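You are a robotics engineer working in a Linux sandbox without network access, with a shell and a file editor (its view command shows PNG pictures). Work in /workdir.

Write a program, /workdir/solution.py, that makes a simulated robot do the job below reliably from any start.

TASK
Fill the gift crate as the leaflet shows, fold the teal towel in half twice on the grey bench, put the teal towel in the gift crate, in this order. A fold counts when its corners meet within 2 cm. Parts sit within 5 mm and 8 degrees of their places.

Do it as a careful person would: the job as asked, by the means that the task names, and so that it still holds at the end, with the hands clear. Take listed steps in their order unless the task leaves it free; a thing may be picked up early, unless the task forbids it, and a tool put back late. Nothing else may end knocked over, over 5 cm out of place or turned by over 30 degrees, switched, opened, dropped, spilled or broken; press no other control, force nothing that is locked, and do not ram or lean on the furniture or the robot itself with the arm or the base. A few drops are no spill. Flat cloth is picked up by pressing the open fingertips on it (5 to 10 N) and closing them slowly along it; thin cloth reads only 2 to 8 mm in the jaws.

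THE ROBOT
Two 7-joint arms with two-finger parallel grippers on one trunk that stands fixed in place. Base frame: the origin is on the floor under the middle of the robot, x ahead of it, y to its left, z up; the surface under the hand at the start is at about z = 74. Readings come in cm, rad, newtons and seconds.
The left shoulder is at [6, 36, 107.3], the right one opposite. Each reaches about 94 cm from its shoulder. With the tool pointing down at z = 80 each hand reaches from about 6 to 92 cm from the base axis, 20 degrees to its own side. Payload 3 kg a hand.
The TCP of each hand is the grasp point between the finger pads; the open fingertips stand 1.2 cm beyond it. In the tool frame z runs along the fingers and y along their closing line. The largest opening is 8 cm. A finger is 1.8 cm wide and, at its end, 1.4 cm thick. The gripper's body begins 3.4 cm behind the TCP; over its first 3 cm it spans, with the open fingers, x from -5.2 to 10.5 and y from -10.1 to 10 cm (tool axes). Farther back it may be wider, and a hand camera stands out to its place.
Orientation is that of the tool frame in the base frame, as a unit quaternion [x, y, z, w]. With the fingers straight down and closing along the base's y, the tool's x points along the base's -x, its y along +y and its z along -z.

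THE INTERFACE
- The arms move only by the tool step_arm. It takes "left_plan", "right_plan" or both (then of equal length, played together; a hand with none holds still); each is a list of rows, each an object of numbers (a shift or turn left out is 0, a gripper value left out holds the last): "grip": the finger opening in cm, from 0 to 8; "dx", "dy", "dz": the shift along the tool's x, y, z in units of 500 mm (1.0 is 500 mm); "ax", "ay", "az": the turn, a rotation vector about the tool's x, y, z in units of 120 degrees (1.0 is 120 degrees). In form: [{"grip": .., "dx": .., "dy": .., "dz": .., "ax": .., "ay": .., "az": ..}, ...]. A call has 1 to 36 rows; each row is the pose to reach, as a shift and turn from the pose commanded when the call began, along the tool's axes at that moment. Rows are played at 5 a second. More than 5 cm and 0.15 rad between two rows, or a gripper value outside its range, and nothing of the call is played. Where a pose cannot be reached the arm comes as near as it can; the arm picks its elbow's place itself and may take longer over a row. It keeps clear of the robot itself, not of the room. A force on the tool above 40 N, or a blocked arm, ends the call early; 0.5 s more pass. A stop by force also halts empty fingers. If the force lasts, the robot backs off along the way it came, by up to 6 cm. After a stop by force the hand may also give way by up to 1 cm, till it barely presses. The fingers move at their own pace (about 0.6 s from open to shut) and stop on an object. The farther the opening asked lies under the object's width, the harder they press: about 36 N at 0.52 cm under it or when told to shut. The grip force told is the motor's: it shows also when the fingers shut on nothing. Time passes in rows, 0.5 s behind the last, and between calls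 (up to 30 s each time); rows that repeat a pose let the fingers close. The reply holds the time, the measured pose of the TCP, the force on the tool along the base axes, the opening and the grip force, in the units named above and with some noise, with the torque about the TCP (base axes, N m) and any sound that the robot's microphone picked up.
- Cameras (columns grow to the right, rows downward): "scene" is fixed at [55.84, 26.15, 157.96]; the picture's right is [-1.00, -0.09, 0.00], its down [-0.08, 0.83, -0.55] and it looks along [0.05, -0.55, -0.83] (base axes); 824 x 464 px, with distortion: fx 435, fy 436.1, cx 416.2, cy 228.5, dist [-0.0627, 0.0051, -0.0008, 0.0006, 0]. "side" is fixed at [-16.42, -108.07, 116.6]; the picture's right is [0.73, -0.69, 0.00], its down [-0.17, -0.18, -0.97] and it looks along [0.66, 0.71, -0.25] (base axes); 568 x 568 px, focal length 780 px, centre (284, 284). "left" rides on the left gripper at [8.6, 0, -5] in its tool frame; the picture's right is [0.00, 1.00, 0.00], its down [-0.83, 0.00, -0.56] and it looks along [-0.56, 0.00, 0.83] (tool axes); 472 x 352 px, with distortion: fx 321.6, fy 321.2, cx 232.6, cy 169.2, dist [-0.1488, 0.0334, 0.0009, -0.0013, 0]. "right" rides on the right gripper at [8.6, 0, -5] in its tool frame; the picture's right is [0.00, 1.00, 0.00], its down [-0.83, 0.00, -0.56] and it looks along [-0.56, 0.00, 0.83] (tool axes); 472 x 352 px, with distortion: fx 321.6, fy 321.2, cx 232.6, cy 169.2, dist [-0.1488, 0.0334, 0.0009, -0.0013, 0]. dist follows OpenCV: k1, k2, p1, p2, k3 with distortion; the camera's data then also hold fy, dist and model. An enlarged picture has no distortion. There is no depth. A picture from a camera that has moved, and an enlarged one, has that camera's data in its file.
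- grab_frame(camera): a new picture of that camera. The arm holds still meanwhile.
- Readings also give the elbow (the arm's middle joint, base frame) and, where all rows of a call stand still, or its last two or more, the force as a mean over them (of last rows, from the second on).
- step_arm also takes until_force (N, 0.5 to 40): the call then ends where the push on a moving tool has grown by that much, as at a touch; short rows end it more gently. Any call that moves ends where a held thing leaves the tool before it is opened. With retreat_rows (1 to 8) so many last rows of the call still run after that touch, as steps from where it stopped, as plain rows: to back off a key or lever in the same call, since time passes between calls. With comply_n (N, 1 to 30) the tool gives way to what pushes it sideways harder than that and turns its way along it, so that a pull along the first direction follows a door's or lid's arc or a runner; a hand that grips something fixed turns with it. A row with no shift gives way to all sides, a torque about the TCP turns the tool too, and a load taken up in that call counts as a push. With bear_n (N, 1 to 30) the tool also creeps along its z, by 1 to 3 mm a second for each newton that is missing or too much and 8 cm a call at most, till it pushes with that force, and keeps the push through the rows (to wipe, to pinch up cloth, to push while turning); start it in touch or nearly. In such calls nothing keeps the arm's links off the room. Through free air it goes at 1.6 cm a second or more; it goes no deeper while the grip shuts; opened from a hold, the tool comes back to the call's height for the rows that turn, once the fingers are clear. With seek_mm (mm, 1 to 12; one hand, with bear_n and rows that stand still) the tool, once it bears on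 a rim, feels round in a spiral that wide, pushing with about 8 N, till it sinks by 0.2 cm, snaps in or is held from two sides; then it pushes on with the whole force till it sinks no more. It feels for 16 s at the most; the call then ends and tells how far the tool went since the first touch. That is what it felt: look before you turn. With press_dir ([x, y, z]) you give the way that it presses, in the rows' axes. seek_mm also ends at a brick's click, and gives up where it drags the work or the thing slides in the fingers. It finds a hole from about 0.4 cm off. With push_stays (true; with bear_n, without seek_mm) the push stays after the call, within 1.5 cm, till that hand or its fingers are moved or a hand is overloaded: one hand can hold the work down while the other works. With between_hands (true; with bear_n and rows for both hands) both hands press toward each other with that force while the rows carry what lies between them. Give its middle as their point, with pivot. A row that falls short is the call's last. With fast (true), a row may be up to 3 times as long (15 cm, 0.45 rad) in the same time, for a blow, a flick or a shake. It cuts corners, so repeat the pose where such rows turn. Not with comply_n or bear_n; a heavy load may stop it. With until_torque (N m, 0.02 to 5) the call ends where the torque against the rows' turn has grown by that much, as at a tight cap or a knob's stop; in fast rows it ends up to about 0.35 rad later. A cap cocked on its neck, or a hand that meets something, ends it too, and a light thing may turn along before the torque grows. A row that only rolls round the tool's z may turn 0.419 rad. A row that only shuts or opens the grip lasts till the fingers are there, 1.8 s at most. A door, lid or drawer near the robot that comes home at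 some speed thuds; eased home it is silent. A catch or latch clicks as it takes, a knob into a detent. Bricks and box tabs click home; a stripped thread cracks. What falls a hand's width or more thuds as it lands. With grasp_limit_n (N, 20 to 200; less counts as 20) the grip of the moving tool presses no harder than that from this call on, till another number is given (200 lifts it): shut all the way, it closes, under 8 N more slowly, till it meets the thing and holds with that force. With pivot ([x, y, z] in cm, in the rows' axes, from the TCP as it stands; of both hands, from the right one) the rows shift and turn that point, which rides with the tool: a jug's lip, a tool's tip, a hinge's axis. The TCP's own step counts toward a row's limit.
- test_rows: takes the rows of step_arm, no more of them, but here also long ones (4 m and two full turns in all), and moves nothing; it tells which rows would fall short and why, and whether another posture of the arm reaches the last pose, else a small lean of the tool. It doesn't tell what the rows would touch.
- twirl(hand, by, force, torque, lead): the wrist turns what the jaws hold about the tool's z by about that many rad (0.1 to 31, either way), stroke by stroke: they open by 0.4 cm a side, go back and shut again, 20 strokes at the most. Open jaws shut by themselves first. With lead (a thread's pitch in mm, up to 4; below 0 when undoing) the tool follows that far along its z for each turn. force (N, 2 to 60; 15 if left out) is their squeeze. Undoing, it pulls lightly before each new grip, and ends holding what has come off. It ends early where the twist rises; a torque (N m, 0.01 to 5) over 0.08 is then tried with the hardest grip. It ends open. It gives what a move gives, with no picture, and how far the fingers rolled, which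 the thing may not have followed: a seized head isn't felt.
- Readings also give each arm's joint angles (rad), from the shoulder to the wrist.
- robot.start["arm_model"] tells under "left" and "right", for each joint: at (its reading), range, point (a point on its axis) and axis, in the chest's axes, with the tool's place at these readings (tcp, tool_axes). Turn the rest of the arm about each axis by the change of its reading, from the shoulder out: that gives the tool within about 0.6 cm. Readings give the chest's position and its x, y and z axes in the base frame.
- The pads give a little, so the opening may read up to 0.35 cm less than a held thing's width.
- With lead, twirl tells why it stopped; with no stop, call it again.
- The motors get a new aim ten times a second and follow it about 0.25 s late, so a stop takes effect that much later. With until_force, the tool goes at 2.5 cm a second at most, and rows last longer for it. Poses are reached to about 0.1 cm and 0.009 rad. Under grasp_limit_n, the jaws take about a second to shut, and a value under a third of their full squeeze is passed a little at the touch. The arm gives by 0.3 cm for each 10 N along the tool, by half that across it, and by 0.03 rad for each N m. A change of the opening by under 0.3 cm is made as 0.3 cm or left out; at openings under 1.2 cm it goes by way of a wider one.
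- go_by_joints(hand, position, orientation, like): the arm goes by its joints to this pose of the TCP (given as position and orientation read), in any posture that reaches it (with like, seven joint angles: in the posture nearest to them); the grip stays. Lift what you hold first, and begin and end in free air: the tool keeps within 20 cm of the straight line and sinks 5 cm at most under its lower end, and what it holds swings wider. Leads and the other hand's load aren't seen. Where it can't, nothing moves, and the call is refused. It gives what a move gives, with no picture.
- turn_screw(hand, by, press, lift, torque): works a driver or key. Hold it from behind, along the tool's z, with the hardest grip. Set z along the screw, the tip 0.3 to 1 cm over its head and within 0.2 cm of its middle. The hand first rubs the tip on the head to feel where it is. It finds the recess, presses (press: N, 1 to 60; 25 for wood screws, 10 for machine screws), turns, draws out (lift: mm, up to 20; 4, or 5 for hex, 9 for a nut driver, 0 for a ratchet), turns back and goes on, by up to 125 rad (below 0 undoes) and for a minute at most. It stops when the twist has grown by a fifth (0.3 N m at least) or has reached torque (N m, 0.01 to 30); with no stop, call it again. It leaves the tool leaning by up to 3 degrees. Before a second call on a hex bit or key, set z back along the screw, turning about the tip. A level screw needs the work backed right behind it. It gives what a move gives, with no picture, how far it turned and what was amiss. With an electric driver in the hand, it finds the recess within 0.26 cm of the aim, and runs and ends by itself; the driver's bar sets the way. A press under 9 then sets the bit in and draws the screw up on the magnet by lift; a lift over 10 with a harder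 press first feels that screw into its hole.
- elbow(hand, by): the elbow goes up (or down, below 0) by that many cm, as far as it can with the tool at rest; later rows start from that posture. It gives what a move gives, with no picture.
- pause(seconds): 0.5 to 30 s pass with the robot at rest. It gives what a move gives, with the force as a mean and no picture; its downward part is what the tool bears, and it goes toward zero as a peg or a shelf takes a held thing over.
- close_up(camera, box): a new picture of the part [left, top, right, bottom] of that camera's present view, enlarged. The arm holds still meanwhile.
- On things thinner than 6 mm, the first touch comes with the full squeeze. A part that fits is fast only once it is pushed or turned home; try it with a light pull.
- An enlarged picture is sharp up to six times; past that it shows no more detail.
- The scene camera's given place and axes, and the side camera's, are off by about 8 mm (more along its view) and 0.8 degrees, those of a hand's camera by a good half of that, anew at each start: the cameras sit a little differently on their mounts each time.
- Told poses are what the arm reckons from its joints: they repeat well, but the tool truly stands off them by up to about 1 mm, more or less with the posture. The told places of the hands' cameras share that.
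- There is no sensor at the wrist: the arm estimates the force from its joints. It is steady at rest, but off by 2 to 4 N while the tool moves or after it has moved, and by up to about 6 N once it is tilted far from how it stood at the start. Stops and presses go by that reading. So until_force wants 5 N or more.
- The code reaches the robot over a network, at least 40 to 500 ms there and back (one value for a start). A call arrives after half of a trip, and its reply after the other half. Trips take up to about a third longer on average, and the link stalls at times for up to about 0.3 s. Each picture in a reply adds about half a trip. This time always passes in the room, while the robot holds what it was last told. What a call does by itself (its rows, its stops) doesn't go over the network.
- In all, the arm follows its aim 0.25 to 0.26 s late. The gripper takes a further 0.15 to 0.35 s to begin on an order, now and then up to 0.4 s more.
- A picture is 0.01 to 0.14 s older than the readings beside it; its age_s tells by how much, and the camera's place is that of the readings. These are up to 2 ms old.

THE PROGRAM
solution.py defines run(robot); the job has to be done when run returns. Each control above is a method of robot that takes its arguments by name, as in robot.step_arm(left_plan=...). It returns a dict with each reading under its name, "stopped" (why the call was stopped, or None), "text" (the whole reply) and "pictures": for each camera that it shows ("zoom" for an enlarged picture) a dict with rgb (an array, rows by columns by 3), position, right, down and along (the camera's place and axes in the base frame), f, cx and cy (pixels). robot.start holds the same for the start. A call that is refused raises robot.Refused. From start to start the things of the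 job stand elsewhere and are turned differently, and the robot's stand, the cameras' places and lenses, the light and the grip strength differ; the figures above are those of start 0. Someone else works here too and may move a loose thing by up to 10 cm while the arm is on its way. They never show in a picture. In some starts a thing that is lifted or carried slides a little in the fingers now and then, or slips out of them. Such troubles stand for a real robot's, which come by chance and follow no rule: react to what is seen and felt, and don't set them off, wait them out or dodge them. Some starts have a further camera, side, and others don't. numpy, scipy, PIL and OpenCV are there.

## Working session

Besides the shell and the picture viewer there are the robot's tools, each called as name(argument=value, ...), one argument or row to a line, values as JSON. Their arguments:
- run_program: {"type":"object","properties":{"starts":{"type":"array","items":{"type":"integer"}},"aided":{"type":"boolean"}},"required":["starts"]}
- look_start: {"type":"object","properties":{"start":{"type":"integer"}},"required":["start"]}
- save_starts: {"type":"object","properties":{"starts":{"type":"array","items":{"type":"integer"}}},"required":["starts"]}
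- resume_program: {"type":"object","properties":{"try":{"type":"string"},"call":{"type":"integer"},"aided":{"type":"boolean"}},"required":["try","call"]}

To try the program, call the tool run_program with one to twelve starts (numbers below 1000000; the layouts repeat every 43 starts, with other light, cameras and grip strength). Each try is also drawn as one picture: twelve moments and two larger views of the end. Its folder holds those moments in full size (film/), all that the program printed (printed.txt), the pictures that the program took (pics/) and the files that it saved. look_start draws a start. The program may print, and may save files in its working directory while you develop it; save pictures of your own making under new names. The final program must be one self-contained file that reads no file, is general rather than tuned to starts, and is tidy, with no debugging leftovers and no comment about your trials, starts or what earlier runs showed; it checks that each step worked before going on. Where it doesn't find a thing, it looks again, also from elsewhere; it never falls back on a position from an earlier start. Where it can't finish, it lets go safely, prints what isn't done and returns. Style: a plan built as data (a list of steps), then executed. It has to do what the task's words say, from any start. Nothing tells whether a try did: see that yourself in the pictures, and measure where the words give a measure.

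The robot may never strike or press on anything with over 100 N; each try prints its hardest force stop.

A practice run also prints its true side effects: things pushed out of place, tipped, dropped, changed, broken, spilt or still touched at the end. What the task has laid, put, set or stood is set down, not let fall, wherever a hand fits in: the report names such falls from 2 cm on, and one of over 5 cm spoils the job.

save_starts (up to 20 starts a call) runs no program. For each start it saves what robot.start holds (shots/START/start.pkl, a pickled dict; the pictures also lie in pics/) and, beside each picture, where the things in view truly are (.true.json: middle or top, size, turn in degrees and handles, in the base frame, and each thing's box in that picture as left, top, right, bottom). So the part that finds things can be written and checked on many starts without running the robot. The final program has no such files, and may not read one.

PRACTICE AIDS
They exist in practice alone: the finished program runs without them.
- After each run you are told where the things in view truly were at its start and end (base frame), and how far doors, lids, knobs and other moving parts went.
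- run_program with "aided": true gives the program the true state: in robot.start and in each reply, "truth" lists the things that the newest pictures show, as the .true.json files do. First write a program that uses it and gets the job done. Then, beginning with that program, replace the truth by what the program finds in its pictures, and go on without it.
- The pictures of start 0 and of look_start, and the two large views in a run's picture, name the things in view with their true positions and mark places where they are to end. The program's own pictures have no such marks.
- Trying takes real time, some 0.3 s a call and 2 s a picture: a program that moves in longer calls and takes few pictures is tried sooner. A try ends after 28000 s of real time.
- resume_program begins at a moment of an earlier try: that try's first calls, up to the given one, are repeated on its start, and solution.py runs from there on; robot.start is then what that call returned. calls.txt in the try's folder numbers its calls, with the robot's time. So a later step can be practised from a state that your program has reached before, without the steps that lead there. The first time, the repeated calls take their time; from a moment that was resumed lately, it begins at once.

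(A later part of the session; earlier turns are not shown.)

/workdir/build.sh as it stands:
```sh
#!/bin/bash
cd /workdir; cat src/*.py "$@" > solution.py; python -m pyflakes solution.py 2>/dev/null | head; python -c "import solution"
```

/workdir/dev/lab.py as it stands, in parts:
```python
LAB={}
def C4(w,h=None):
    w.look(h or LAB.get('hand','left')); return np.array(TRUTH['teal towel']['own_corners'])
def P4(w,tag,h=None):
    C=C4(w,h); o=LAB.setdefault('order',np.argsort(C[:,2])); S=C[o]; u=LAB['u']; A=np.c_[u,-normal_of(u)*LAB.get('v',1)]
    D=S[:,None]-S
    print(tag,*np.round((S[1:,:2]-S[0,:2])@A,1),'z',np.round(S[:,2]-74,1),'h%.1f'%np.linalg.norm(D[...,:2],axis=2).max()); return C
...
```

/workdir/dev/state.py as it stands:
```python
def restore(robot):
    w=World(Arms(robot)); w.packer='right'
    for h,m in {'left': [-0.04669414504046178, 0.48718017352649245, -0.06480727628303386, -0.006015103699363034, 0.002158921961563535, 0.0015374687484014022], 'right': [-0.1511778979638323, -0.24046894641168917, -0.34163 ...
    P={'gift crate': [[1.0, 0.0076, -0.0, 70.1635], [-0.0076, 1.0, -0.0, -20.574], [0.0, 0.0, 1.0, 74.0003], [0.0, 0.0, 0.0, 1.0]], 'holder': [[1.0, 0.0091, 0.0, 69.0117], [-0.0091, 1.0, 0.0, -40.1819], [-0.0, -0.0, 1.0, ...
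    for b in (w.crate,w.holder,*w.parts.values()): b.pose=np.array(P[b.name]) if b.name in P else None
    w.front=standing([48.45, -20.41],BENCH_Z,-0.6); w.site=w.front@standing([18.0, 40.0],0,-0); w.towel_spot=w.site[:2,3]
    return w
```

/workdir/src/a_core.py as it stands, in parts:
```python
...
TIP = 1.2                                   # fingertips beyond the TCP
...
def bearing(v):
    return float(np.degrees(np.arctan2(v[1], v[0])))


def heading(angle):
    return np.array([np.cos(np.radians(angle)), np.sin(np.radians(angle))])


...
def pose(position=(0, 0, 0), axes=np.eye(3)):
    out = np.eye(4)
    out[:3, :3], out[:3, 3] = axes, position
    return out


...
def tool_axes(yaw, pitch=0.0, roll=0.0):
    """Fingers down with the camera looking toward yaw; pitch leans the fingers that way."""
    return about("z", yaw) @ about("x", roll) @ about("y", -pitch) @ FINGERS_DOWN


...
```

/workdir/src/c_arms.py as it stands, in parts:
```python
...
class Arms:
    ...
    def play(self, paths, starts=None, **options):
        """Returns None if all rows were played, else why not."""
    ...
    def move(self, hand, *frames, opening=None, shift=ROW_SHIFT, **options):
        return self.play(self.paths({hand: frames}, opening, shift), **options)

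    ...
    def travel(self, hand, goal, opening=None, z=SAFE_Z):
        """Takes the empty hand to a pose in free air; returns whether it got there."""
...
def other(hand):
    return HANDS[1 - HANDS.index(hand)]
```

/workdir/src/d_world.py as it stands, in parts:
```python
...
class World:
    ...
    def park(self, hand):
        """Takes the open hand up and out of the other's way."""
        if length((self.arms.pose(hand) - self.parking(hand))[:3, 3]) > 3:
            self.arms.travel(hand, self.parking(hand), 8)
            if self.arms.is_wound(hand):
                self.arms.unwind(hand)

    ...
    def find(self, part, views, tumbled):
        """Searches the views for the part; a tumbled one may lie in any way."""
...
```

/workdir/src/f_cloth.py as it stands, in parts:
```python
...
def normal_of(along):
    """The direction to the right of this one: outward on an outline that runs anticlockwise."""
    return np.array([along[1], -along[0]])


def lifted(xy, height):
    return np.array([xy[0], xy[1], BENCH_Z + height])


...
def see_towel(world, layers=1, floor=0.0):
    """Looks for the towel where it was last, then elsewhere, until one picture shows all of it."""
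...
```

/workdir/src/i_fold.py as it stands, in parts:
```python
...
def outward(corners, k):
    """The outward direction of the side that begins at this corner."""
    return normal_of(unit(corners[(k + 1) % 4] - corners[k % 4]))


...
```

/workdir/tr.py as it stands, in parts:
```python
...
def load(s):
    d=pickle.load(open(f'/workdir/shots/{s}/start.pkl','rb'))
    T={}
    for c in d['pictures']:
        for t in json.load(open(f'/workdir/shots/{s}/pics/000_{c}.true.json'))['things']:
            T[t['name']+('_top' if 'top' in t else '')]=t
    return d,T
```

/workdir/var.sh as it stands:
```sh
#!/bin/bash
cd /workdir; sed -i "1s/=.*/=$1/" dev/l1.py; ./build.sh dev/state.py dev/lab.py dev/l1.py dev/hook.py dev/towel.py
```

```bash
cd /workdir && sed -n 296,316p runs/061_start5/calls.txt | tr '\n' ';' | cut -c1-700; echo; grep -n "^3[12]" runs/061_start5/calls.txt | cut -d: -f2 | tr '\n' ';'; echo; grep -n "def see_towel" -A32 src/h_towel.py src/f_cloth.py | cut -d- -f3- | head -60; grep -n "def park" -A14 src/d_world.py; grep -n "def tool_axes" -A8 src/a_core.py; grep -n "def normal_of" -A4 src/a_core.py
```

```text
296 505.6 s step_arm;297 507.0 s step_arm;298 508.5 s step_arm;299 512.5 s step_arm;300 513.5 s step_arm;301 514.2 s step_arm;302 515.5 s step_arm;303 517.2 s step_arm;304 518.7 s step_arm;305 518.8 s grab_frame;306 520.2 s step_arm;307 521.2 s step_arm;308 521.2 s grab_frame;309 523.6 s step_arm;310 525.4 s step_arm;311 526.4 s step_arm;312 527.7 s step_arm;313 527.7 s grab_frame;314 530.0 s step_arm;315 533.2 s step_arm;316 533.2 s grab_frame;

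31 45.2 s grab_frame;32 46.5 s step_arm;310 525.4 s step_arm;311 526.4 s step_arm;312 527.7 s step_arm;313 527.7 s grab_frame;314 530.0 s step_arm;315 533.2 s step_arm;316 533.2 s grab_frame;317 535.6 s step_arm;318 535.7 s grab_frame;319 537.5 s go_by_joints;320 540.7 s step_arm;321 542.8 s step_arm;322 542.9 s grab_frame;323 543.7 s test_rows;324 545.5 s step_arm;325 545.5 s grab_frame;326 548.7 s step_arm;327 550.0 s step_arm;328 551.6 s step_arm;329 555.3 s step_arm;
src/f_cloth.py:89:def see_towel(world, layers=1, floor=0.0):
    """Looks for the towel where it was last, then elsewhere, until one picture shows all of it."""
    elsewhere = [apply(world.bench(), (x, y, 0))[:2] for x, y in ((0, 30), (0, 0), (8, 46), (0, -24))]
    for spot in [world.towel_spot] * (world.towel_spot is not None) + elsewhere:
        hand = min(HANDS, key=lambda hand: length(spot - SHOULDER[hand][:2]) - 8 * (hand == "left"))
        world.park(other(hand))
        for distance in (34, 48, 54, 60)[layers < 4:]:
            target = lifted(spot - distance / 20 * heading(azimuth(hand, spot)), 0)
            world.arms.travel(hand, viewpoint(hand, target, distance, 0, -30), 8)
            view = world.look(hand)
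            outline = outline_in(view, floor, layers)
            if outline is None:
                break
            spot = world.towel_spot = outline.middle
            if outline.whole:
                return outline, view
    raise Failed("the towel was not found")


def edge_shift(views, start, end, out, layers, floor):
    """How far outside the line from start to end the towel's edge is seen, or None."""
    steps, shifts = np.arange(-3.0, 3.0, 0.05), []
    for view, point in product(views, np.linspace(start, end, 9)):
        height = 0.1 if out @ (view.position[:2] - point) > 0 else layers * LAYER
        line = lifted(point, floor + height) + np.outer(steps, np.append(out, 0))
        votes = np.where(is_teal(view, view.colours_at(view.project(line)[None])[0]), 1, -1) * is_plain(view, line)
        k = np.cumsum(votes).argmax() + 1
        if votes[max(k - 12, 0):k].sum() >= 10 and votes[k:k + 12].sum() <= -10:
            shifts.append(steps[k] - 0.025)
    return float(np.median(shifts)) if len(shifts) > 2 else None


def seen_corner(view, corners, k, layers, floor=0.0):
63:    def parking(self, hand):
64-        place = (46, min(self.crate.pose[1, 3] + 52, 46), 111) if hand == "left" else (42, -56, 111)
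65-        return pose(place, tool_axes(0))
66-
67:    def park(self, hand):
68-        """Takes the open hand up and out of the other's way."""
69-        if length((self.arms.pose(hand) - self.parking(hand))[:3, 3]) > 3:
70-            self.arms.travel(hand, self.parking(hand), 8)
71-            if self.arms.is_wound(hand):
72-                self.arms.unwind(hand)
73-
74-    # ------------------------------------------------------------ looking
75-
76-    def look(self, hand):
77-        picture = self.arms.call("grab_frame", camera=hand)["pictures"][hand]
78-        return View(picture, self.cameras[hand], self.arms.pose(hand), self.arms.width(hand))
79-
80-    def look_around(self, hand, target, distance, turns, steepest=-20):
81-        views = []
75:def tool_axes(yaw, pitch=0.0, roll=0.0):
76-    """Fingers down with the camera looking toward yaw; pitch leans the fingers that way."""
77-    return about("z", yaw) @ about("x", roll) @ about("y", -pitch) @ FINGERS_DOWN
78-
79-
80-def shifted(frame, shift):
81-    return pose(frame[:3, 3] + shift, frame[:3, :3])
82-
83-
```

```bash
cd /workdir && cp dev/l1.py dev/l_ridge2.py && grep -n "^TIP\|^LAYER\|^BAY\|^CRATE_FLOOR\|^INSET" src/*.py && cat > dev/l1.py <<'E'
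X=[0]
def frame4(w):
    o=see_towel(w,4)[0]; C=np.array(TRUTH['teal towel']['own_corners']); k=np.argmin(np.linalg.norm(o.corners-C[:,:2].mean(0),axis=1))
    a,b=outward(o.corners,k),outward(o.corners,k-1); u,v=(a,b) if abs(a@heading(77))>.7 else (b,a)
    LAB.update(u=u,v=np.sign(-normal_of(u)@v),order=np.argsort(C[:,2])); return u,v
def tamp(w,u,v,depth,stop,side=1.0):
    a=w.arms; C=C4(w)[:,:2]; h='left' if u[1]>0 else 'right'; g=other(h)
    tip=u*(C@u).max()+v*((C@v).min()-side); F=lambda d,z=.15:pose(lifted(tip+(d+.9)*u,z+TIP),tool_axes(bearing(-u),8))
    w.park(g); a.travel(h,F(2,6),0)
    if stop:
        B=lambda z:pose(lifted(tip-13.5*u-9*v,z+TIP),tool_axes(bearing(u),8))
        a.travel(g,B(4),4); a.play({g:[(B(2.5),4)]*8},bear_n=7,push_stays=True)
    a.move(h,F(2),shift=1.5); a.move(h,F(-depth),shift=.6); C0=C; P4(w,'in',h); a.move(h,F(1),F(1,8),shift=2)
    if stop: a.move(g,B(8)); w.park(g)
    C=P4(w,'out',h); print('L1 moved',(C[:,:2]-C0)[LAB['order'][0]]@np.c_[u,v])
def lab(w):
    u,v=frame4(w); print(u,v); P4(w,'before'); tamp(w,u,v,2.2,False); tamp(w,u,v,2.2,True); see_towel(w,4)
def run(robot):
    w=restore(robot); lab(w)
E
./var.sh "[0]"
```

```text
src/a_core.py:21:TIP = 1.2                                   # fingertips beyond the TCP
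src/a_core.py:182:CRATE_FLOOR, INSERT_TOP, CRATE_TOP = 0.6, 3.0, 5.0
src/a_core.py:183:BAY = np.array([[-16.7, -10.5], [3.7, 10.5]])       # the towel's compartment
src/h_towel.py:4:INSET = 2.2                                 # the hands take an edge this far from its ends
```

resume_program(
  try="061_start5",
  call=313,
  aided=true,
)

```text
start 5: the program ran to its end; ended at 572 s after 30 calls; force stops 0; side effects: none; picture: runs/066_start5/film.png
truly, at the start (base frame, cm): gift crate middle [70.1, -20.6, 76.5], turned -91.0 degrees; small shampoo bottle middle [72.8, -43.4, 78.8], turned -91.0 degrees; small body wash bottle middle [78.5, -40.2, 78.8], turned -91.0 degrees; small lotion bottle middle [72.9, -37.0, 78.8], turned -91.0 degrees; hand cream jar middle [56.2, -37.3, 76.6], turned -91.0 degrees; guest soap carton middle [67.1, -40.1, 77.5], turned -91.0 degrees; lip balm middle [56.1, -44.0, 77.7], turned -91.0 degrees; scent roller middle [62.0, -35.8, 78.4], turned -91.0 degrees; nail brush carton middle [61.9, -42.5, 77.0], turned -91.0 degrees; gift card middle [83.8, -40.3, 78.9], turned -91.0 degrees; teal towel middle [67.3, 7.5, 76.1], its own corners [[61.4, 3.4, 76.0], [64.8, 10.5, 74.2], [59.9, 9.2, 74.5], [79.4, -0.2, 74.4]], 23% lying open; grey bench top [88.5, -33.5, 74.0], turned -90.0 degrees; gift crate top [63.6, -20.5, 74.6], turned -91.0 degrees
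truly, at the end (base frame, cm): gift crate middle [70.2, -20.6, 76.5], turned -91.0 degrees; small shampoo bottle middle [82.7, -12.7, 79.4], turned -124.0 degrees; small body wash bottle middle [82.8, -17.6, 79.4], turned -147.0 degrees; small lotion bottle middle [82.7, -22.4, 79.4], turned -24.0 degrees; hand cream jar middle [82.6, -28.1, 77.2], turned -59.0 degrees; guest soap carton middle [76.8, -13.7, 78.1], turned 90.0 degrees; lip balm middle [76.7, -18.9, 78.3], turned -77.0 degrees; scent roller middle [76.7, -22.6, 79.0], turned -35.0 degrees; nail brush carton middle [76.6, -27.7, 77.6], turned -91.0 degrees; gift card middle [87.0, -20.8, 81.3], turned -91.0 degrees; teal towel middle [65.5, 13.0, 75.2], its own corners [[70.6, 5.4, 74.3], [71.5, 4.9, 74.6], [71.4, 4.5, 75.6], [71.7, 7.0, 76.8]], 27% lying open; grey bench top [88.5, -33.5, 74.0], turned -90.0 degrees; gift crate top [63.7, -20.5, 74.6], turned -91.0 degrees
[-0.26 -0.96] [ 0.96 -0.26]
before [0. 1.] [0.3 1. ] [-2.   0.5] z [0.3 0.6 2.  2.9] h2.4
in [0. 1.] [0.2 1. ] [-1.5  0.6] z [0.3 0.8 1.9 3.6] h1.8
out [0.1 0.9] [0.4 0.9] [-1.9  0.5] z [0.3 0.6 1.9 2.9] h2.3
L1 moved [-1.75  0.35]
in [0.2 1. ] [0.9 1.1] [-0.8  0.2] z [0.4 1.1 1.7 5.8] h1.8
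out [0.2 1. ] [0.7 1. ] [-1.8  0.6] z [0.3 0.6 1.6 2.8] h2.5
L1 moved [-0.34  0.11]
```

```bash
cd /workdir
python - <<'E'
import pickle,numpy as np
s=pickle.load(open('shots/5/start.pkl','rb'))
m=s['arm_model']['left']
np.set_printoptions(precision=2,suppress=True)
print(m.keys() if isinstance(m,dict) else type(m))
for k,v in m.items():
    if isinstance(v,list) and isinstance(v[0],dict):
        for j in v: print(j)
    else: print(k,v)
E
ls *.py | tr '\n' ' '
```

```text
dict_keys(['at', 'range', 'point', 'axis', 'slides', 'tcp', 'tool_axes'])
at [0.59498, -0.02286, 0.08203, 2.04483, 0.00227, 1.11945, 0.67597]
range [[-2.86234, 2.86234], [-1.72788, 1.72788], [-2.86234, 2.86234], [0.10472, 3.03687], [-2.86234, 2.86234], [-0.57596, 3.12414], [-3.64774, 2.07694]]
point [[6.0, 36.0, 0.0], [6.0, 36.0, 0.0], [5.4, 36.4, 31.59], [11.83, 31.24, 31.78], [41.58, 7.34, 22.46], [41.58, 7.34, 22.46], [48.44, 1.83, 11.76]]
axis [[0.0, 0.0, -1.0], [0.5606, 0.8281, 0.0], [0.0189, -0.0128, -0.9997], [0.6266, 0.7794, 0.0019], [-0.7019, 0.5632, 0.4361], [0.6258, 0.78, -0.0001], [0.0, 0.0001, 1.0]]
slides [False, False, False, False, False, False, False]
tcp [48.44, 1.83, 1.76]
tool_axes [[-1.0, 0.0003, 0.0], [0.0003, 1.0, -0.0001], [0.0, -0.0001, -1.0]]
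col.py col2.py ds.py ed.py geo0.py geo1.py geo2.py held.py land.py lv.py mklab.py mock.py mont.py mp.py off.py qs.py res.py solution.py t_c.py t_cal.py t_f.py t_g.py t_h.py t_i.py t_j.py t_k.py t_l.py t_m.py t_n.py t_p.py t_s.py t_u.py t_v.py t_w.py tr.py tv.py 
```

```bash
cd /workdir && for r in 057 058 059 060 062 063 064; do echo "== $r"; cat runs/${r}_start5/printed.txt | cut -c1-170 | head -12; done; ls runs/062_start5; cat dev/l_mid.py | tail -22
```

```text
== 057
hang [0.8 0.6] [0.7 0.5] z [1.8 1.8 1.8 2.1] top 90.6 [0.46, 0.42]
laid [1.3 0.1] [ 1.1 -0. ] z [0.3 0.3 0.3 0.4] top 76.9 [0.44, 0.42]
free [1.3 0. ] [ 0.9 -0.1] z [0.3 0.3 0.3 0.5] top 76.1 [7.96, 8.0]
sheet(w,2); v=-normal_of(u); LAB['u']=-v
  File "solution.py", line 2458, in new
    if after: after(r,*a,**k)
              ~~~~~^^^^^^^^^^
  File "solution.py", line 2519, in _sheet
    u=w.open_sides[min(layers,3)//3+1]; A=np.c_[u,-normal_of(u)]
      ~~~~~~~~~~~~^^^^^^^^^^^^^^^^^^^^
KeyError: 1

== 058
hang [5.1 3.5] [8.4 2. ] z [0.4 0.3 0.4 0.3] top 90.6 [0.42, 8.0]
laid [1.8 4.6] [8.3 0.9] z [0.3 0.3 0.3 0.3] top 79.6 [0.42, 8.0]
free [1.7 4.6] [8.6 0.5] z [0.3 0.3 0.3 0.3] top 79.6 [8.0, 8.0]
                    ~~~~~~~~~^^^^^
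  File "solution.py", line 2455, in new
    try: r=old(*a,**k)
           ~~~^^^^^^^^
  File "solution.py", line 2148, in see_sheet
    raise Spoiled(f"the towel does not lie neatly in {layers} layers")
<run_path>.Spoiled: the towel does not lie neatly in 2 layers

== 059
hang [ 1.3 -0.7] [1.5 2.7] z [1.8 1.9 2.4 3.1] top 91.1 [0.44, 0.5]
laid [ 1.3 -0.6] [0.3 2.1] z [0.3 0.3 0.3 0.8] top 77.0 [0.42, 0.5]
free [ 1.2 -0.6] [0.2 2. ] z [0.3 0.4 0.3 0.8] top 76.9 [8.0, 8.0]
hang [1.7 4.2] [2.9 2.8] [2.4 3.4] z [0.3 3.5 2.4 2.5] h4.5
1.04
laid [-2.4  4.7] [1.  2.8] [0.5 3. ] z [0.2 0.5 1.  0.3] h5.3
1.0
free [-4.1  4.9] [-0.8  3.3] [-1.2  3.6] z [0.3 0.5 0.6 0.3] h6.4
7.96
== 060
before [1.3 0. ] [ 0.9 -0.1] z [0.3 0.3 0.3 0.5]
turned [ 1.2 -0. ] [ 0.9 -0.2] z [0.3 0.3 0.3 0.5]
-107.7446788793438
pitch 8 span 12.3
[1.0, 1.04]
hang [-0.4  1.1] [0.3 0.8] [ 0.4 -0.6] z [3.  3.5 4.  3. ] h1.9
laid [-2.6  2.1] [1.1 1.6] [ 0.5 -0.5] z [0.3 0.4 0.3 0.5] h4.1
free [-2.6  2.2] [1.  1.7] [ 0.5 -0.5] z [0.3 0.4 0.3 0.5] h4.1
== 062
pitch 24 [0.42, 0.46]
hang [3.3 0. ] [0.7 0.5] z [2.2 2.  2.  2.3]
laid [0.4 0.4] [ 1.1 -0.5] z [0.3 0.8 0.3 0.3]
free [0.4 0.3] [ 1.2 -0.3] z [0.3 0.8 0.3 0.3]
no pitch
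== 063
pitch 0 [0.64, 0.64]
hang [ 1.5 -0.9] [ 0.6 -0.8] z [1.8 2.  0.5 3.6]
laid [ 0.1 -0.6] [ 3.8 -1. ] z [0.3 0.9 0.3 0.3]
free [ 0.2 -0.7] [ 3.7 -1.1] z [0.3 0.9 0.3 0.3]
 u=heading(77); w.open_sides={1:u}
  File "solution.py", line 2467, in new
    try: r=old(*a,**k)
           ~~~^^^^^^^^
  File "solution.py", line 2148, in see_sheet
    raise Spoiled(f"the towel does not lie neatly in {layers} layers")
<run_path>.Spoiled: the towel does not lie neatly in 2 layers

== 064
pitch 0 [1.16, 1.12]
hang [ 1.2 -1.5] [ 0.6 -1.3] z [2.9 1.4 1.3 3.1]
laid [ 2.3 -1.2] [ 0.1 -1.4] z [0.3 0.3 0.3 0.4]
free [ 2.3 -1.2] [ 0.  -1.4] z [0.3 0.3 0.3 0.4]
t(w,2); v=normal_of(u); LAB['u']=v
  File "solution.py", line 2467, in new
    try: r=old(*a,**k)
           ~~~^^^^^^^^
  File "solution.py", line 2148, in see_sheet
    raise Spoiled(f"the towel does not lie neatly in {layers} layers")
<run_path>.Spoiled: the towel does not lie neatly in 2 layers

calls.txt
film
film.png
log.pkl
pics
printed.txt
q.pkl
solution.py
trace.txt
    for pitch in (0,8,16,24,32):
        st={}
        for h,p in zip(HANDS,pins):
            yaw=bearing(m-p); side=round(wrap(b-yaw)/90); e=unit(p-m)*pull/2
            N=lambda s,z,r,q=1:Nip(lifted(p+(s-6)*out+q*e,z),yaw,side,r,pitch)
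            st[h]=[N(6,.5*layers,0,0),N(6,4,0,0),N(6,L+4,0),N(-2,L+2,0),N(-1,L,0),N(3,L-3,0),N(8,5,12),N(11.5,2+layers,18),N(13,.6+.8*layers,18)]
        if can_follow(w,st,layers): break
    else: print('no pitch'); return
    print('pitch',pitch,'span %.1f'%length(pins[0]-pins[1]))
    hover(w,at_stop(st,0)); ridge(a,at_stop(st,0),op,layers)
    carry(a,{h:n[1:3] for h,n in st.items()},2.); print([a.width(h) for h in HANDS]); yield 'hang'
    carry(a,{h:n[3:] for h,n in st.items()},1.5); yield 'laid'
    release(a,at_stop(st,-1),4); w.towel_spot=m; see_towel(w,2*layers); yield 'free'
def lab(w):
    u=heading(-13); C=C4(w); s=np.argsort(C[:,:2]@normal_of(u))
    LAB['pairs']=[p[np.argsort(C[p,:2]@u)] for p in (s[:2],s[2:])]; w.open_sides={1:u}
    c=see_sheet(w,2); F1(w,'before',u); shove(w,'left',c.mean(0),-50,90,(0,0),2); u=heading(77); w.open_sides={1:u}
    c=see_sheet(w,2); F1(w,'turned',u); print(bearing(outward(c,0))); v=normal_of(u); LAB['u']=v
    P=LAB['pairs']; C=C4(w); P=sorted(P,key=lambda p:C[p[0],:2]@v); LAB['order']=[P[0][0],P[0][1],P[1][1],P[1][0]]
    for t in midfold(w,c,-v,2,X[1],X[0],X[2]): P4(w,t)
def run(robot):
    w=restore(robot); lab(w)
```

```bash
cd /workdir && cat > reg.py <<'E'
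import glob,re,sys
import numpy as np
N=lambda l:[float(x) for x in re.findall(r'-?\d+\.?\d*',l)]
for d in sorted(sum([glob.glob('runs/%s*'%p) for p in sys.argv[1:]],[])):
    try: T=[l.split(' ',1)[1].strip() for l in open(d+'/trace.txt') if '|' in l[:5]]
    except: continue
    S=[];dr=0
    for l in T:
        if l.startswith('sight'): S.append(N(l))
        if l.startswith('drift'): dr=N(l)[0]
        if l.startswith('pinch'): p=N(l)
        if l.startswith('chose'): ch=l; S=[]
        if l.startswith('RESULT fold2') and len(S)>=2 and S[-1] is not None and ch.find('far')>0:
            v=N(l[13:]); print(d[5:8]+'_'+d.split('start')[1],re.findall(r"\('(.)', (-?\d+), (-?\d+), (-?\d+), (-?\d+)\)",ch)[0],ch.split('drag')[1],'w',p[0],'z',p[1],'r/p',p[2],p[3],'sight',S[0][0],S[1][0],'drift',dr,'| L2',v[2:4],'L3',v[4:6],'L4',v[6:8],v[-1]); S=[]
E
python reg.py 05[0-4] 04[6-9] | tr -d "'(),[]"
```

```text
046_0 l -1 24 0 92  0 w 0.62 z 75.72 r/p 0.0 0.0 sight 0.32 -0.68 drift 0 | L2 1.29 -1.84 L3 0.73 -0.57 L4 -0.39 -0.32 76.0
046_1 l -1 24 0 102  0 w 0.7 z 75.62 r/p 0.0 0.0 sight 0.22 -0.58 drift 0 | L2 0.84 -1.86 L3 1.36 -1.02 L4 0.91 -0.41 76.3
046_17 l 1 12 0 -98  0 w 0.8 z 75.62 r/p 0.0 0.0 sight 0.37 -0.73 drift 0 | L2 1.48 -1.69 L3 0.85 -0.88 L4 0.98 -1.06 76.3
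046_4 l 1 24 0 -91  0 w 0.7 z 75.79 r/p 0.0 0.0 sight 0.27 -0.48 drift 0 | L2 0.51 -0.59 L3 0.52 -0.79 L4 -0.98 -1.02 76.1
046_42 l -1 24 0 86  0 w 0.83 z 75.65 r/p 0.0 0.0 sight 0.07 -0.48 drift 0 | L2 0.78 -2.25 L3 0.92 -1.45 L4 0.97 -0.55 76.1
047_10 l -1 24 0 86  0 w 0.78 z 75.66 r/p 0.0 0.0 sight -0.03 -0.03 drift 0 | L2 0.7 0.06 L3 1.2 -0.07 L4 0.95 -0.96 76.4
047_17 l 1 6 0 -90  0 w 0.72 z 75.65 r/p 0.0 0.0 sight 0.37 -0.68 drift 0 | L2 1.4 -0.49 L3 1.31 -1.09 L4 0.63 -3.49 76.7
047_2 l -1 24 0 92  0 w 0.84 z 75.62 r/p 0.0 0.0 sight -0.13 -0.18 drift 0 | L2 0.78 0.63 L3 1.09 0.44 L4 0.62 -0.58 76.5
047_21 l -1 24 0 86  0 w 0.81 z 75.62 r/p 0.0 0.0 sight 0.07 -0.28 drift 0 | L2 0.18 -0.41 L3 1.27 -0.48 L4 0.46 -0.73 76.6
047_3 l -1 24 0 89  0 w 0.69 z 75.7 r/p 0.0 0.0 sight -0.03 0.07 drift 0 | L2 0.31 0.5 L3 0.31 1.2 L4 -0.2 0.4 76.7
047_5 l -1 24 0 82  0 w 0.82 z 75.62 r/p 0.0 0.0 sight 0.22 -0.53 drift 0 | L2 0.15 -1.13 L3 0.75 -0.41 L4 0.27 -0.24 76.1
047_7 l 1 24 0 -82  0 w 0.68 z 75.6 r/p 0.0 0.0 sight -0.03 -0.63 drift 0 | L2 -0.33 0.55 L3 0.29 0.67 L4 -0.7 0.8 76.5
052_10 l -1 24 0 88  0 w 0.78 z 75.73 r/p 0.0 0.0 sight -0.03 -0.13 drift -0.17 | L2 1.39 -0.33 L3 1.4 -0.13 L4 1.38 -1.03 76.5
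052_17 l 1 12 0 -87  0 w 0.84 z 75.59 r/p 0.0 0.0 sight 0.27 -0.93 drift 0.42 | L2 -0.05 1.1 L3 0.46 1.28 L4 -0.45 1.12 76.3
052_2 l -1 24 0 93  0 w 0.86 z 75.68 r/p 0.0 0.0 sight 0.02 -0.33 drift -0.47 | L2 1.1 -0.04 L3 1.29 0.17 L4 1.16 -1.14 76.5
052_23 l -1 24 0 86  0 w 0.82 z 75.74 r/p 0.0 0.0 sight 0.22 -0.53 drift -0.47 | L2 0.16 -0.61 L3 0.56 -0.64 L4 -0.3 0.02 76.1
052_29 l -1 24 0 90  0 w 0.81 z 75.66 r/p 0.0 0.0 sight -0.28 0.02 drift -0.45 | L2 -0.1 -0.1 L3 0.7 0.31 L4 -0.71 0.49 76.3
052_37 l 1 12 0 -92  0 w 0.87 z 75.73 r/p 0.0 0.0 sight 0.52 -0.58 drift 0.77 | L2 0.66 1.03 L3 0.11 2.01 L4 -1.5 2.24 76.4
052_42 l -1 24 0 91  0 w 0.78 z 75.58 r/p 0.0 0.0 sight 0.02 -0.48 drift -0.52 | L2 0.71 -0.18 L3 0.99 0.23 L4 0.41 -0.39 76.3
052_5 l 1 24 0 -86  0 w 0.8 z 75.63 r/p 0.0 0.0 sight 0.02 -0.28 drift 0.37 | L2 0.59 -0.24 L3 0.99 -0.16 L4 0.21 0.09 76.4
052_8 l 1 24 0 -81  0 w 0.9 z 75.64 r/p 0.0 0.0 sight 0.02 -0.38 drift 0.12 | L2 0.32 1.47 L3 0.98 1.17 L4 -0.45 0.37 76.7
054_0 l -1 24 0 88  0 w 0.6 z 75.69 r/p 0.0 0.0 sight 0.27 -0.58 drift -0.27 | L2 1.1 -0.03 L3 1.09 -0.33 L4 -0.61 -0.59 76.1
054_17 l 1 6 0 -86  0 w 0.8 z 75.75 r/p 0.0 0.0 sight 0.47 -0.68 drift 0.22 | L2 0.72 0.25 L3 0.09 -0.21 L4 -1.12 -0.23 76.8
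054_18 l -1 24 0 87  0 w 0.84 z 75.75 r/p 0.0 0.0 sight 0.02 -0.13 drift -0.37 | L2 0.89 -0.23 L3 1.68 -0.46 L4 0.75 -1.43 76.5
054_21 l -1 24 0 76  0 w 0.84 z 75.64 r/p 0.0 0.0 sight 0.12 -0.48 drift -0.22 | L2 0.63 0.05 L3 1.05 -0.77 L4 0.17 0.27 76.6
054_23 l -1 24 0 90  0 w 0.74 z 75.63 r/p 0.0 0.0 sight -0.08 -0.48 drift -1.1 | L2 0.2 0.6 L3 0.09 2.1 L4 -1.11 2.29 76.2
054_29 l 1 6 6 -89  0 w 0.59 z 75.77 r/p 0.0 0.0 sight 0.37 -0.73 drift 0.02 | L2 0.3 -0.2 L3 0.59 -1.01 L4 -1.12 -1.58 77.3
054_36 l -1 24 0 90  0 w 0.75 z 75.63 r/p 0.0 0.0 sight -0.08 -0.33 drift -0.32 | L2 -0.5 0.7 L3 0.2 1.0 L4 -0.8 0.7 76.7
054_5 l 1 24 0 -102  0 w 0.84 z 75.77 r/p 0.0 0.0 sight 0.17 -0.13 drift 0.2 | L2 0.68 1.08 L3 0.68 1.08 L4 -1.66 -0.37 76.6
054_8 l 1 24 0 -90  0 w 0.81 z 75.69 r/p 0.0 0.0 sight 0.17 -0.63 drift 0.55 | L2 0.68 1.71 L3 0.68 2.31 L4 0.09 1.3 76.6
```

```bash
cd /workdir && cat > reg1.py <<'E'
import glob,re,sys
import numpy as np
N=lambda l:[float(x) for x in re.findall(r'-?\d+\.?\d*',l)]
R=[]
for d in sorted(sum([glob.glob('runs/%s*'%p) for p in sys.argv[1:]],[])):
    try: T=[l.split(' ',1)[1].strip() for l in open(d+'/trace.txt') if '|' in l[:5]]
    except: continue
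    S=[];fl=2.8
    for l in T:
        if l.startswith('TURN') and d[5:8]=='052': fl=N(l)[0]
        if l.startswith('sight'): S.append(N(l))
        if l.startswith('pinch'): p=N(l)
        if l.startswith('chose'): ch=l; S=[]
        if l.startswith('land') and len(S)>=2:
            v=N(l)
            for k in range(2):
                b=sorted([v[4*k:4*k+2],v[4*k+2:4*k+4]],key=lambda x:x[1]); a=sorted([v[8+4*k:10+4*k],v[10+4*k:12+4*k]],key=lambda x:x[1])
                R.append((p[5*k],d[5:8]+'_'+d.split('start')[1]+'lr'[k],fl,'s',S[0][k],S[1][k],'held',*b[1],'top',*a[1],'bot',b[0][0],a[0][0]))
for r in sorted(R): print(*r)
E
python reg1.py 05[0-4] 04[8-9] | head -70
```

```text
0.3 052_10l 2.3 s -0.2 0.72 held 0.2 2.1 top 1.7 1.1 bot 1.5 2.1
0.31 054_29r 2.8 s -0.18 0.97 held -0.8 3.1 top 3.3 1.2 bot 3.2 3.3
0.32 052_42r 2.3 s -0.13 0.32 held 0.4 3.4 top 2.3 1.0 bot 1.3 1.3
0.33 052_10r 2.3 s -0.03 0.7 held 0.6 2.9 top 2.5 1.0 bot 1.2 1.2
0.35 052_29l 2.8 s -0.03 1.02 held 0.5 2.5 top 1.5 1.0 bot 1.4 1.6
0.35 052_2l 2.3 s -0.13 0.87 held 0.4 2.6 top 1.8 1.0 bot 1.4 1.8
0.35 052_42l 2.3 s -0.28 0.67 held 0.4 2.4 top 1.8 1.2 bot 1.5 2.0
0.35 054_29l 2.8 s 0.17 0.9 held 0.2 2.1 top 1.6 1.5 bot 1.6 1.6
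0.36 054_0l 2.8 s -0.08 0.12 held 0.7 2.3 top 1.9 0.9 bot 1.8 2.0
0.36 054_5r 2.8 s 0.22 0.22 held 0.4 3.0 top 2.9 0.5 bot 1.5 1.7
0.38 054_36r 2.8 s 0.02 0.97 held 0.0 2.2 top 3.3 1.1 bot 2.5 2.8
0.4 052_17l 2.3 s -0.13 1.57 held 0.7 2.5 top 1.7 1.5 bot 1.6 1.6
0.4 052_8l 2.8 s -0.13 0.12 held 0.7 3.0 top 3.9 1.3 bot 2.1 2.3
0.4 054_8l 2.8 s -0.1 0.17 held 0.1 2.1 top 3.5 1.2 bot 2.2 2.3
0.41 052_37r 2.8 s 0.07 0.27 held 0.3 1.8 top 2.9 1.4 bot 1.8 2.0
0.44 054_5l 2.8 s -0.08 0.5 held 0.5 3.2 top 3.1 0.5 bot 1.7 1.7
0.44 054_8r 2.8 s -0.18 0.62 held -0.0 2.6 top 3.8 1.3 bot 1.4 2.1
0.46 052_8r 2.8 s -0.1 0.02 held -0.3 3.1 top 3.4 0.9 bot 1.4 1.8
0.48 052_17r 2.3 s -0.38 0.57 held 0.2 3.3 top 2.5 0.9 bot 1.1 1.3
0.51 052_23l 2.3 s 0.05 0.52 held -0.1 1.4 top 1.1 1.4 bot 1.3 1.7
0.55 054_23l 2.8 s -0.08 0.07 held -0.1 1.3 top 1.6 1.3 bot 1.4 1.1
0.59 052_29r 2.8 s -0.2 1.47 held 0.2 2.9 top 2.0 1.0 bot 2.1 2.2
0.61 052_2r 2.3 s 0.02 -0.23 held -0.3 1.5 top 2.6 1.9 bot 1.5 1.4
0.65 054_18r 2.8 s -0.13 0.07 held -0.1 1.8 top 3.3 1.1 bot 1.6 1.6
0.66 052_23r 2.3 s 0.02 0.67 held 0.6 1.7 top 1.3 1.1 bot 1.8 2.0
0.66 052_5l 2.8 s 0.07 -0.13 held 0.5 2.8 top 2.0 1.1 bot 1.9 2.0
0.68 054_18l 2.8 s -0.18 0.37 held 0.4 2.6 top 1.9 1.0 bot 1.9 2.1
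0.7 052_37l 2.8 s -0.18 0.92 held 0.7 3.0 top 2.4 1.0 bot 1.9 2.0
0.7 052_5r 2.8 s 0.27 -0.03 held 0.4 3.1 top 2.2 0.8 bot 2.2 2.4
0.7 054_17l 2.8 s 0.02 0.02 held 0.6 2.8 top 2.3 1.5 bot 2.0 2.0
0.7 054_17r 2.8 s -0.33 0.62 held 0.1 3.3 top 3.1 0.8 bot 2.2 2.8
0.7 054_23r 2.8 s -0.08 0.02 held 0.4 3.2 top 2.5 1.3 bot 2.1 2.2
0.7 054_36l 2.8 s -0.03 0.27 held 0.8 3.4 top 2.9 0.8 bot 2.1 2.2
0.71 054_21l 2.8 s -0.13 0.47 held 0.8 3.4 top 2.4 0.9 bot 2.3 2.3
0.71 054_21r 2.8 s 0.02 0.12 held 0.2 2.7 top 1.8 1.0 bot 2.3 2.3
0.75 054_0r 2.8 s -0.23 0.32 held 0.1 3.1 top 2.6 1.0 bot 1.6 1.6
```

```bash
cd /workdir && cat > lp.py <<'E'
import pickle,sys,glob,numpy as np,cv2
ims=[]
for r in sys.argv[2:]:
    L=pickle.load(open(glob.glob('runs/'+r.replace('_','_start'))[0]+'/log.pkl','rb'))
    k=[i for i,l in enumerate(L) if 'fold_towel' in l['tag'] and l.get('w',9)<1.3 and l['tool'][2,3]<79]
    if not k: continue
    im=L[k[int(sys.argv[1])]]['pic']['rgb'][40:,60:420,::-1].copy(); cv2.putText(im,r,(5,20),0,.7,(0,0,255),2); ims.append(im)
while len(ims)%4: ims.append(ims[0]*0)
cv2.imwrite('v/a.png',np.vstack([np.hstack(ims[i:i+4]) for i in range(0,len(ims),4)]))
E
python lp.py 0 054_8 054_29 054_5 054_0 054_23 054_36 054_21 052_8; grep -h "^[0-9|]* chose.*far" runs/054_start{8,29,5,0,23,36,21}/trace.txt | grep "'r'" | cut -d' ' -f4- | tr -d "'(),[]"
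```

```text
far -2 l -1 24 0 -2 r 1 6 12 -2 drag 12
far -3 l -1 24 0 -2 r 1 6 12 -2 drag 12
far -4 l -1 24 0 -4 r -1 -24 -30 -4 drag 12
far -4 l -1 24 0 -4 r -1 -24 -30 -4 drag 12
far -13 l -1 18 0 -13 r 1 12 12 -13 drag 8
far -13 l -1 18 0 -13 r 1 12 12 -13 drag 8
far -1 l -1 24 0 -1 r 1 12 12 -1 drag 4
far -1 l -1 24 0 -1 r 1 12 6 -1 drag 4
far 1 l -1 24 0 1 r 1 12 0 1 drag 4
far 2 l -1 24 0 1 r 1 12 0 1 drag 4
far 4 l -1 24 0 4 r 1 12 6 4 drag 8
far 2 l -1 24 0 1 r 1 0 12 1 drag 5
far -10 l -1 24 0 -10 r 1 18 6 -10 drag 8
far -10 l -1 24 0 -10 r 1 12 6 -10 drag 4
```

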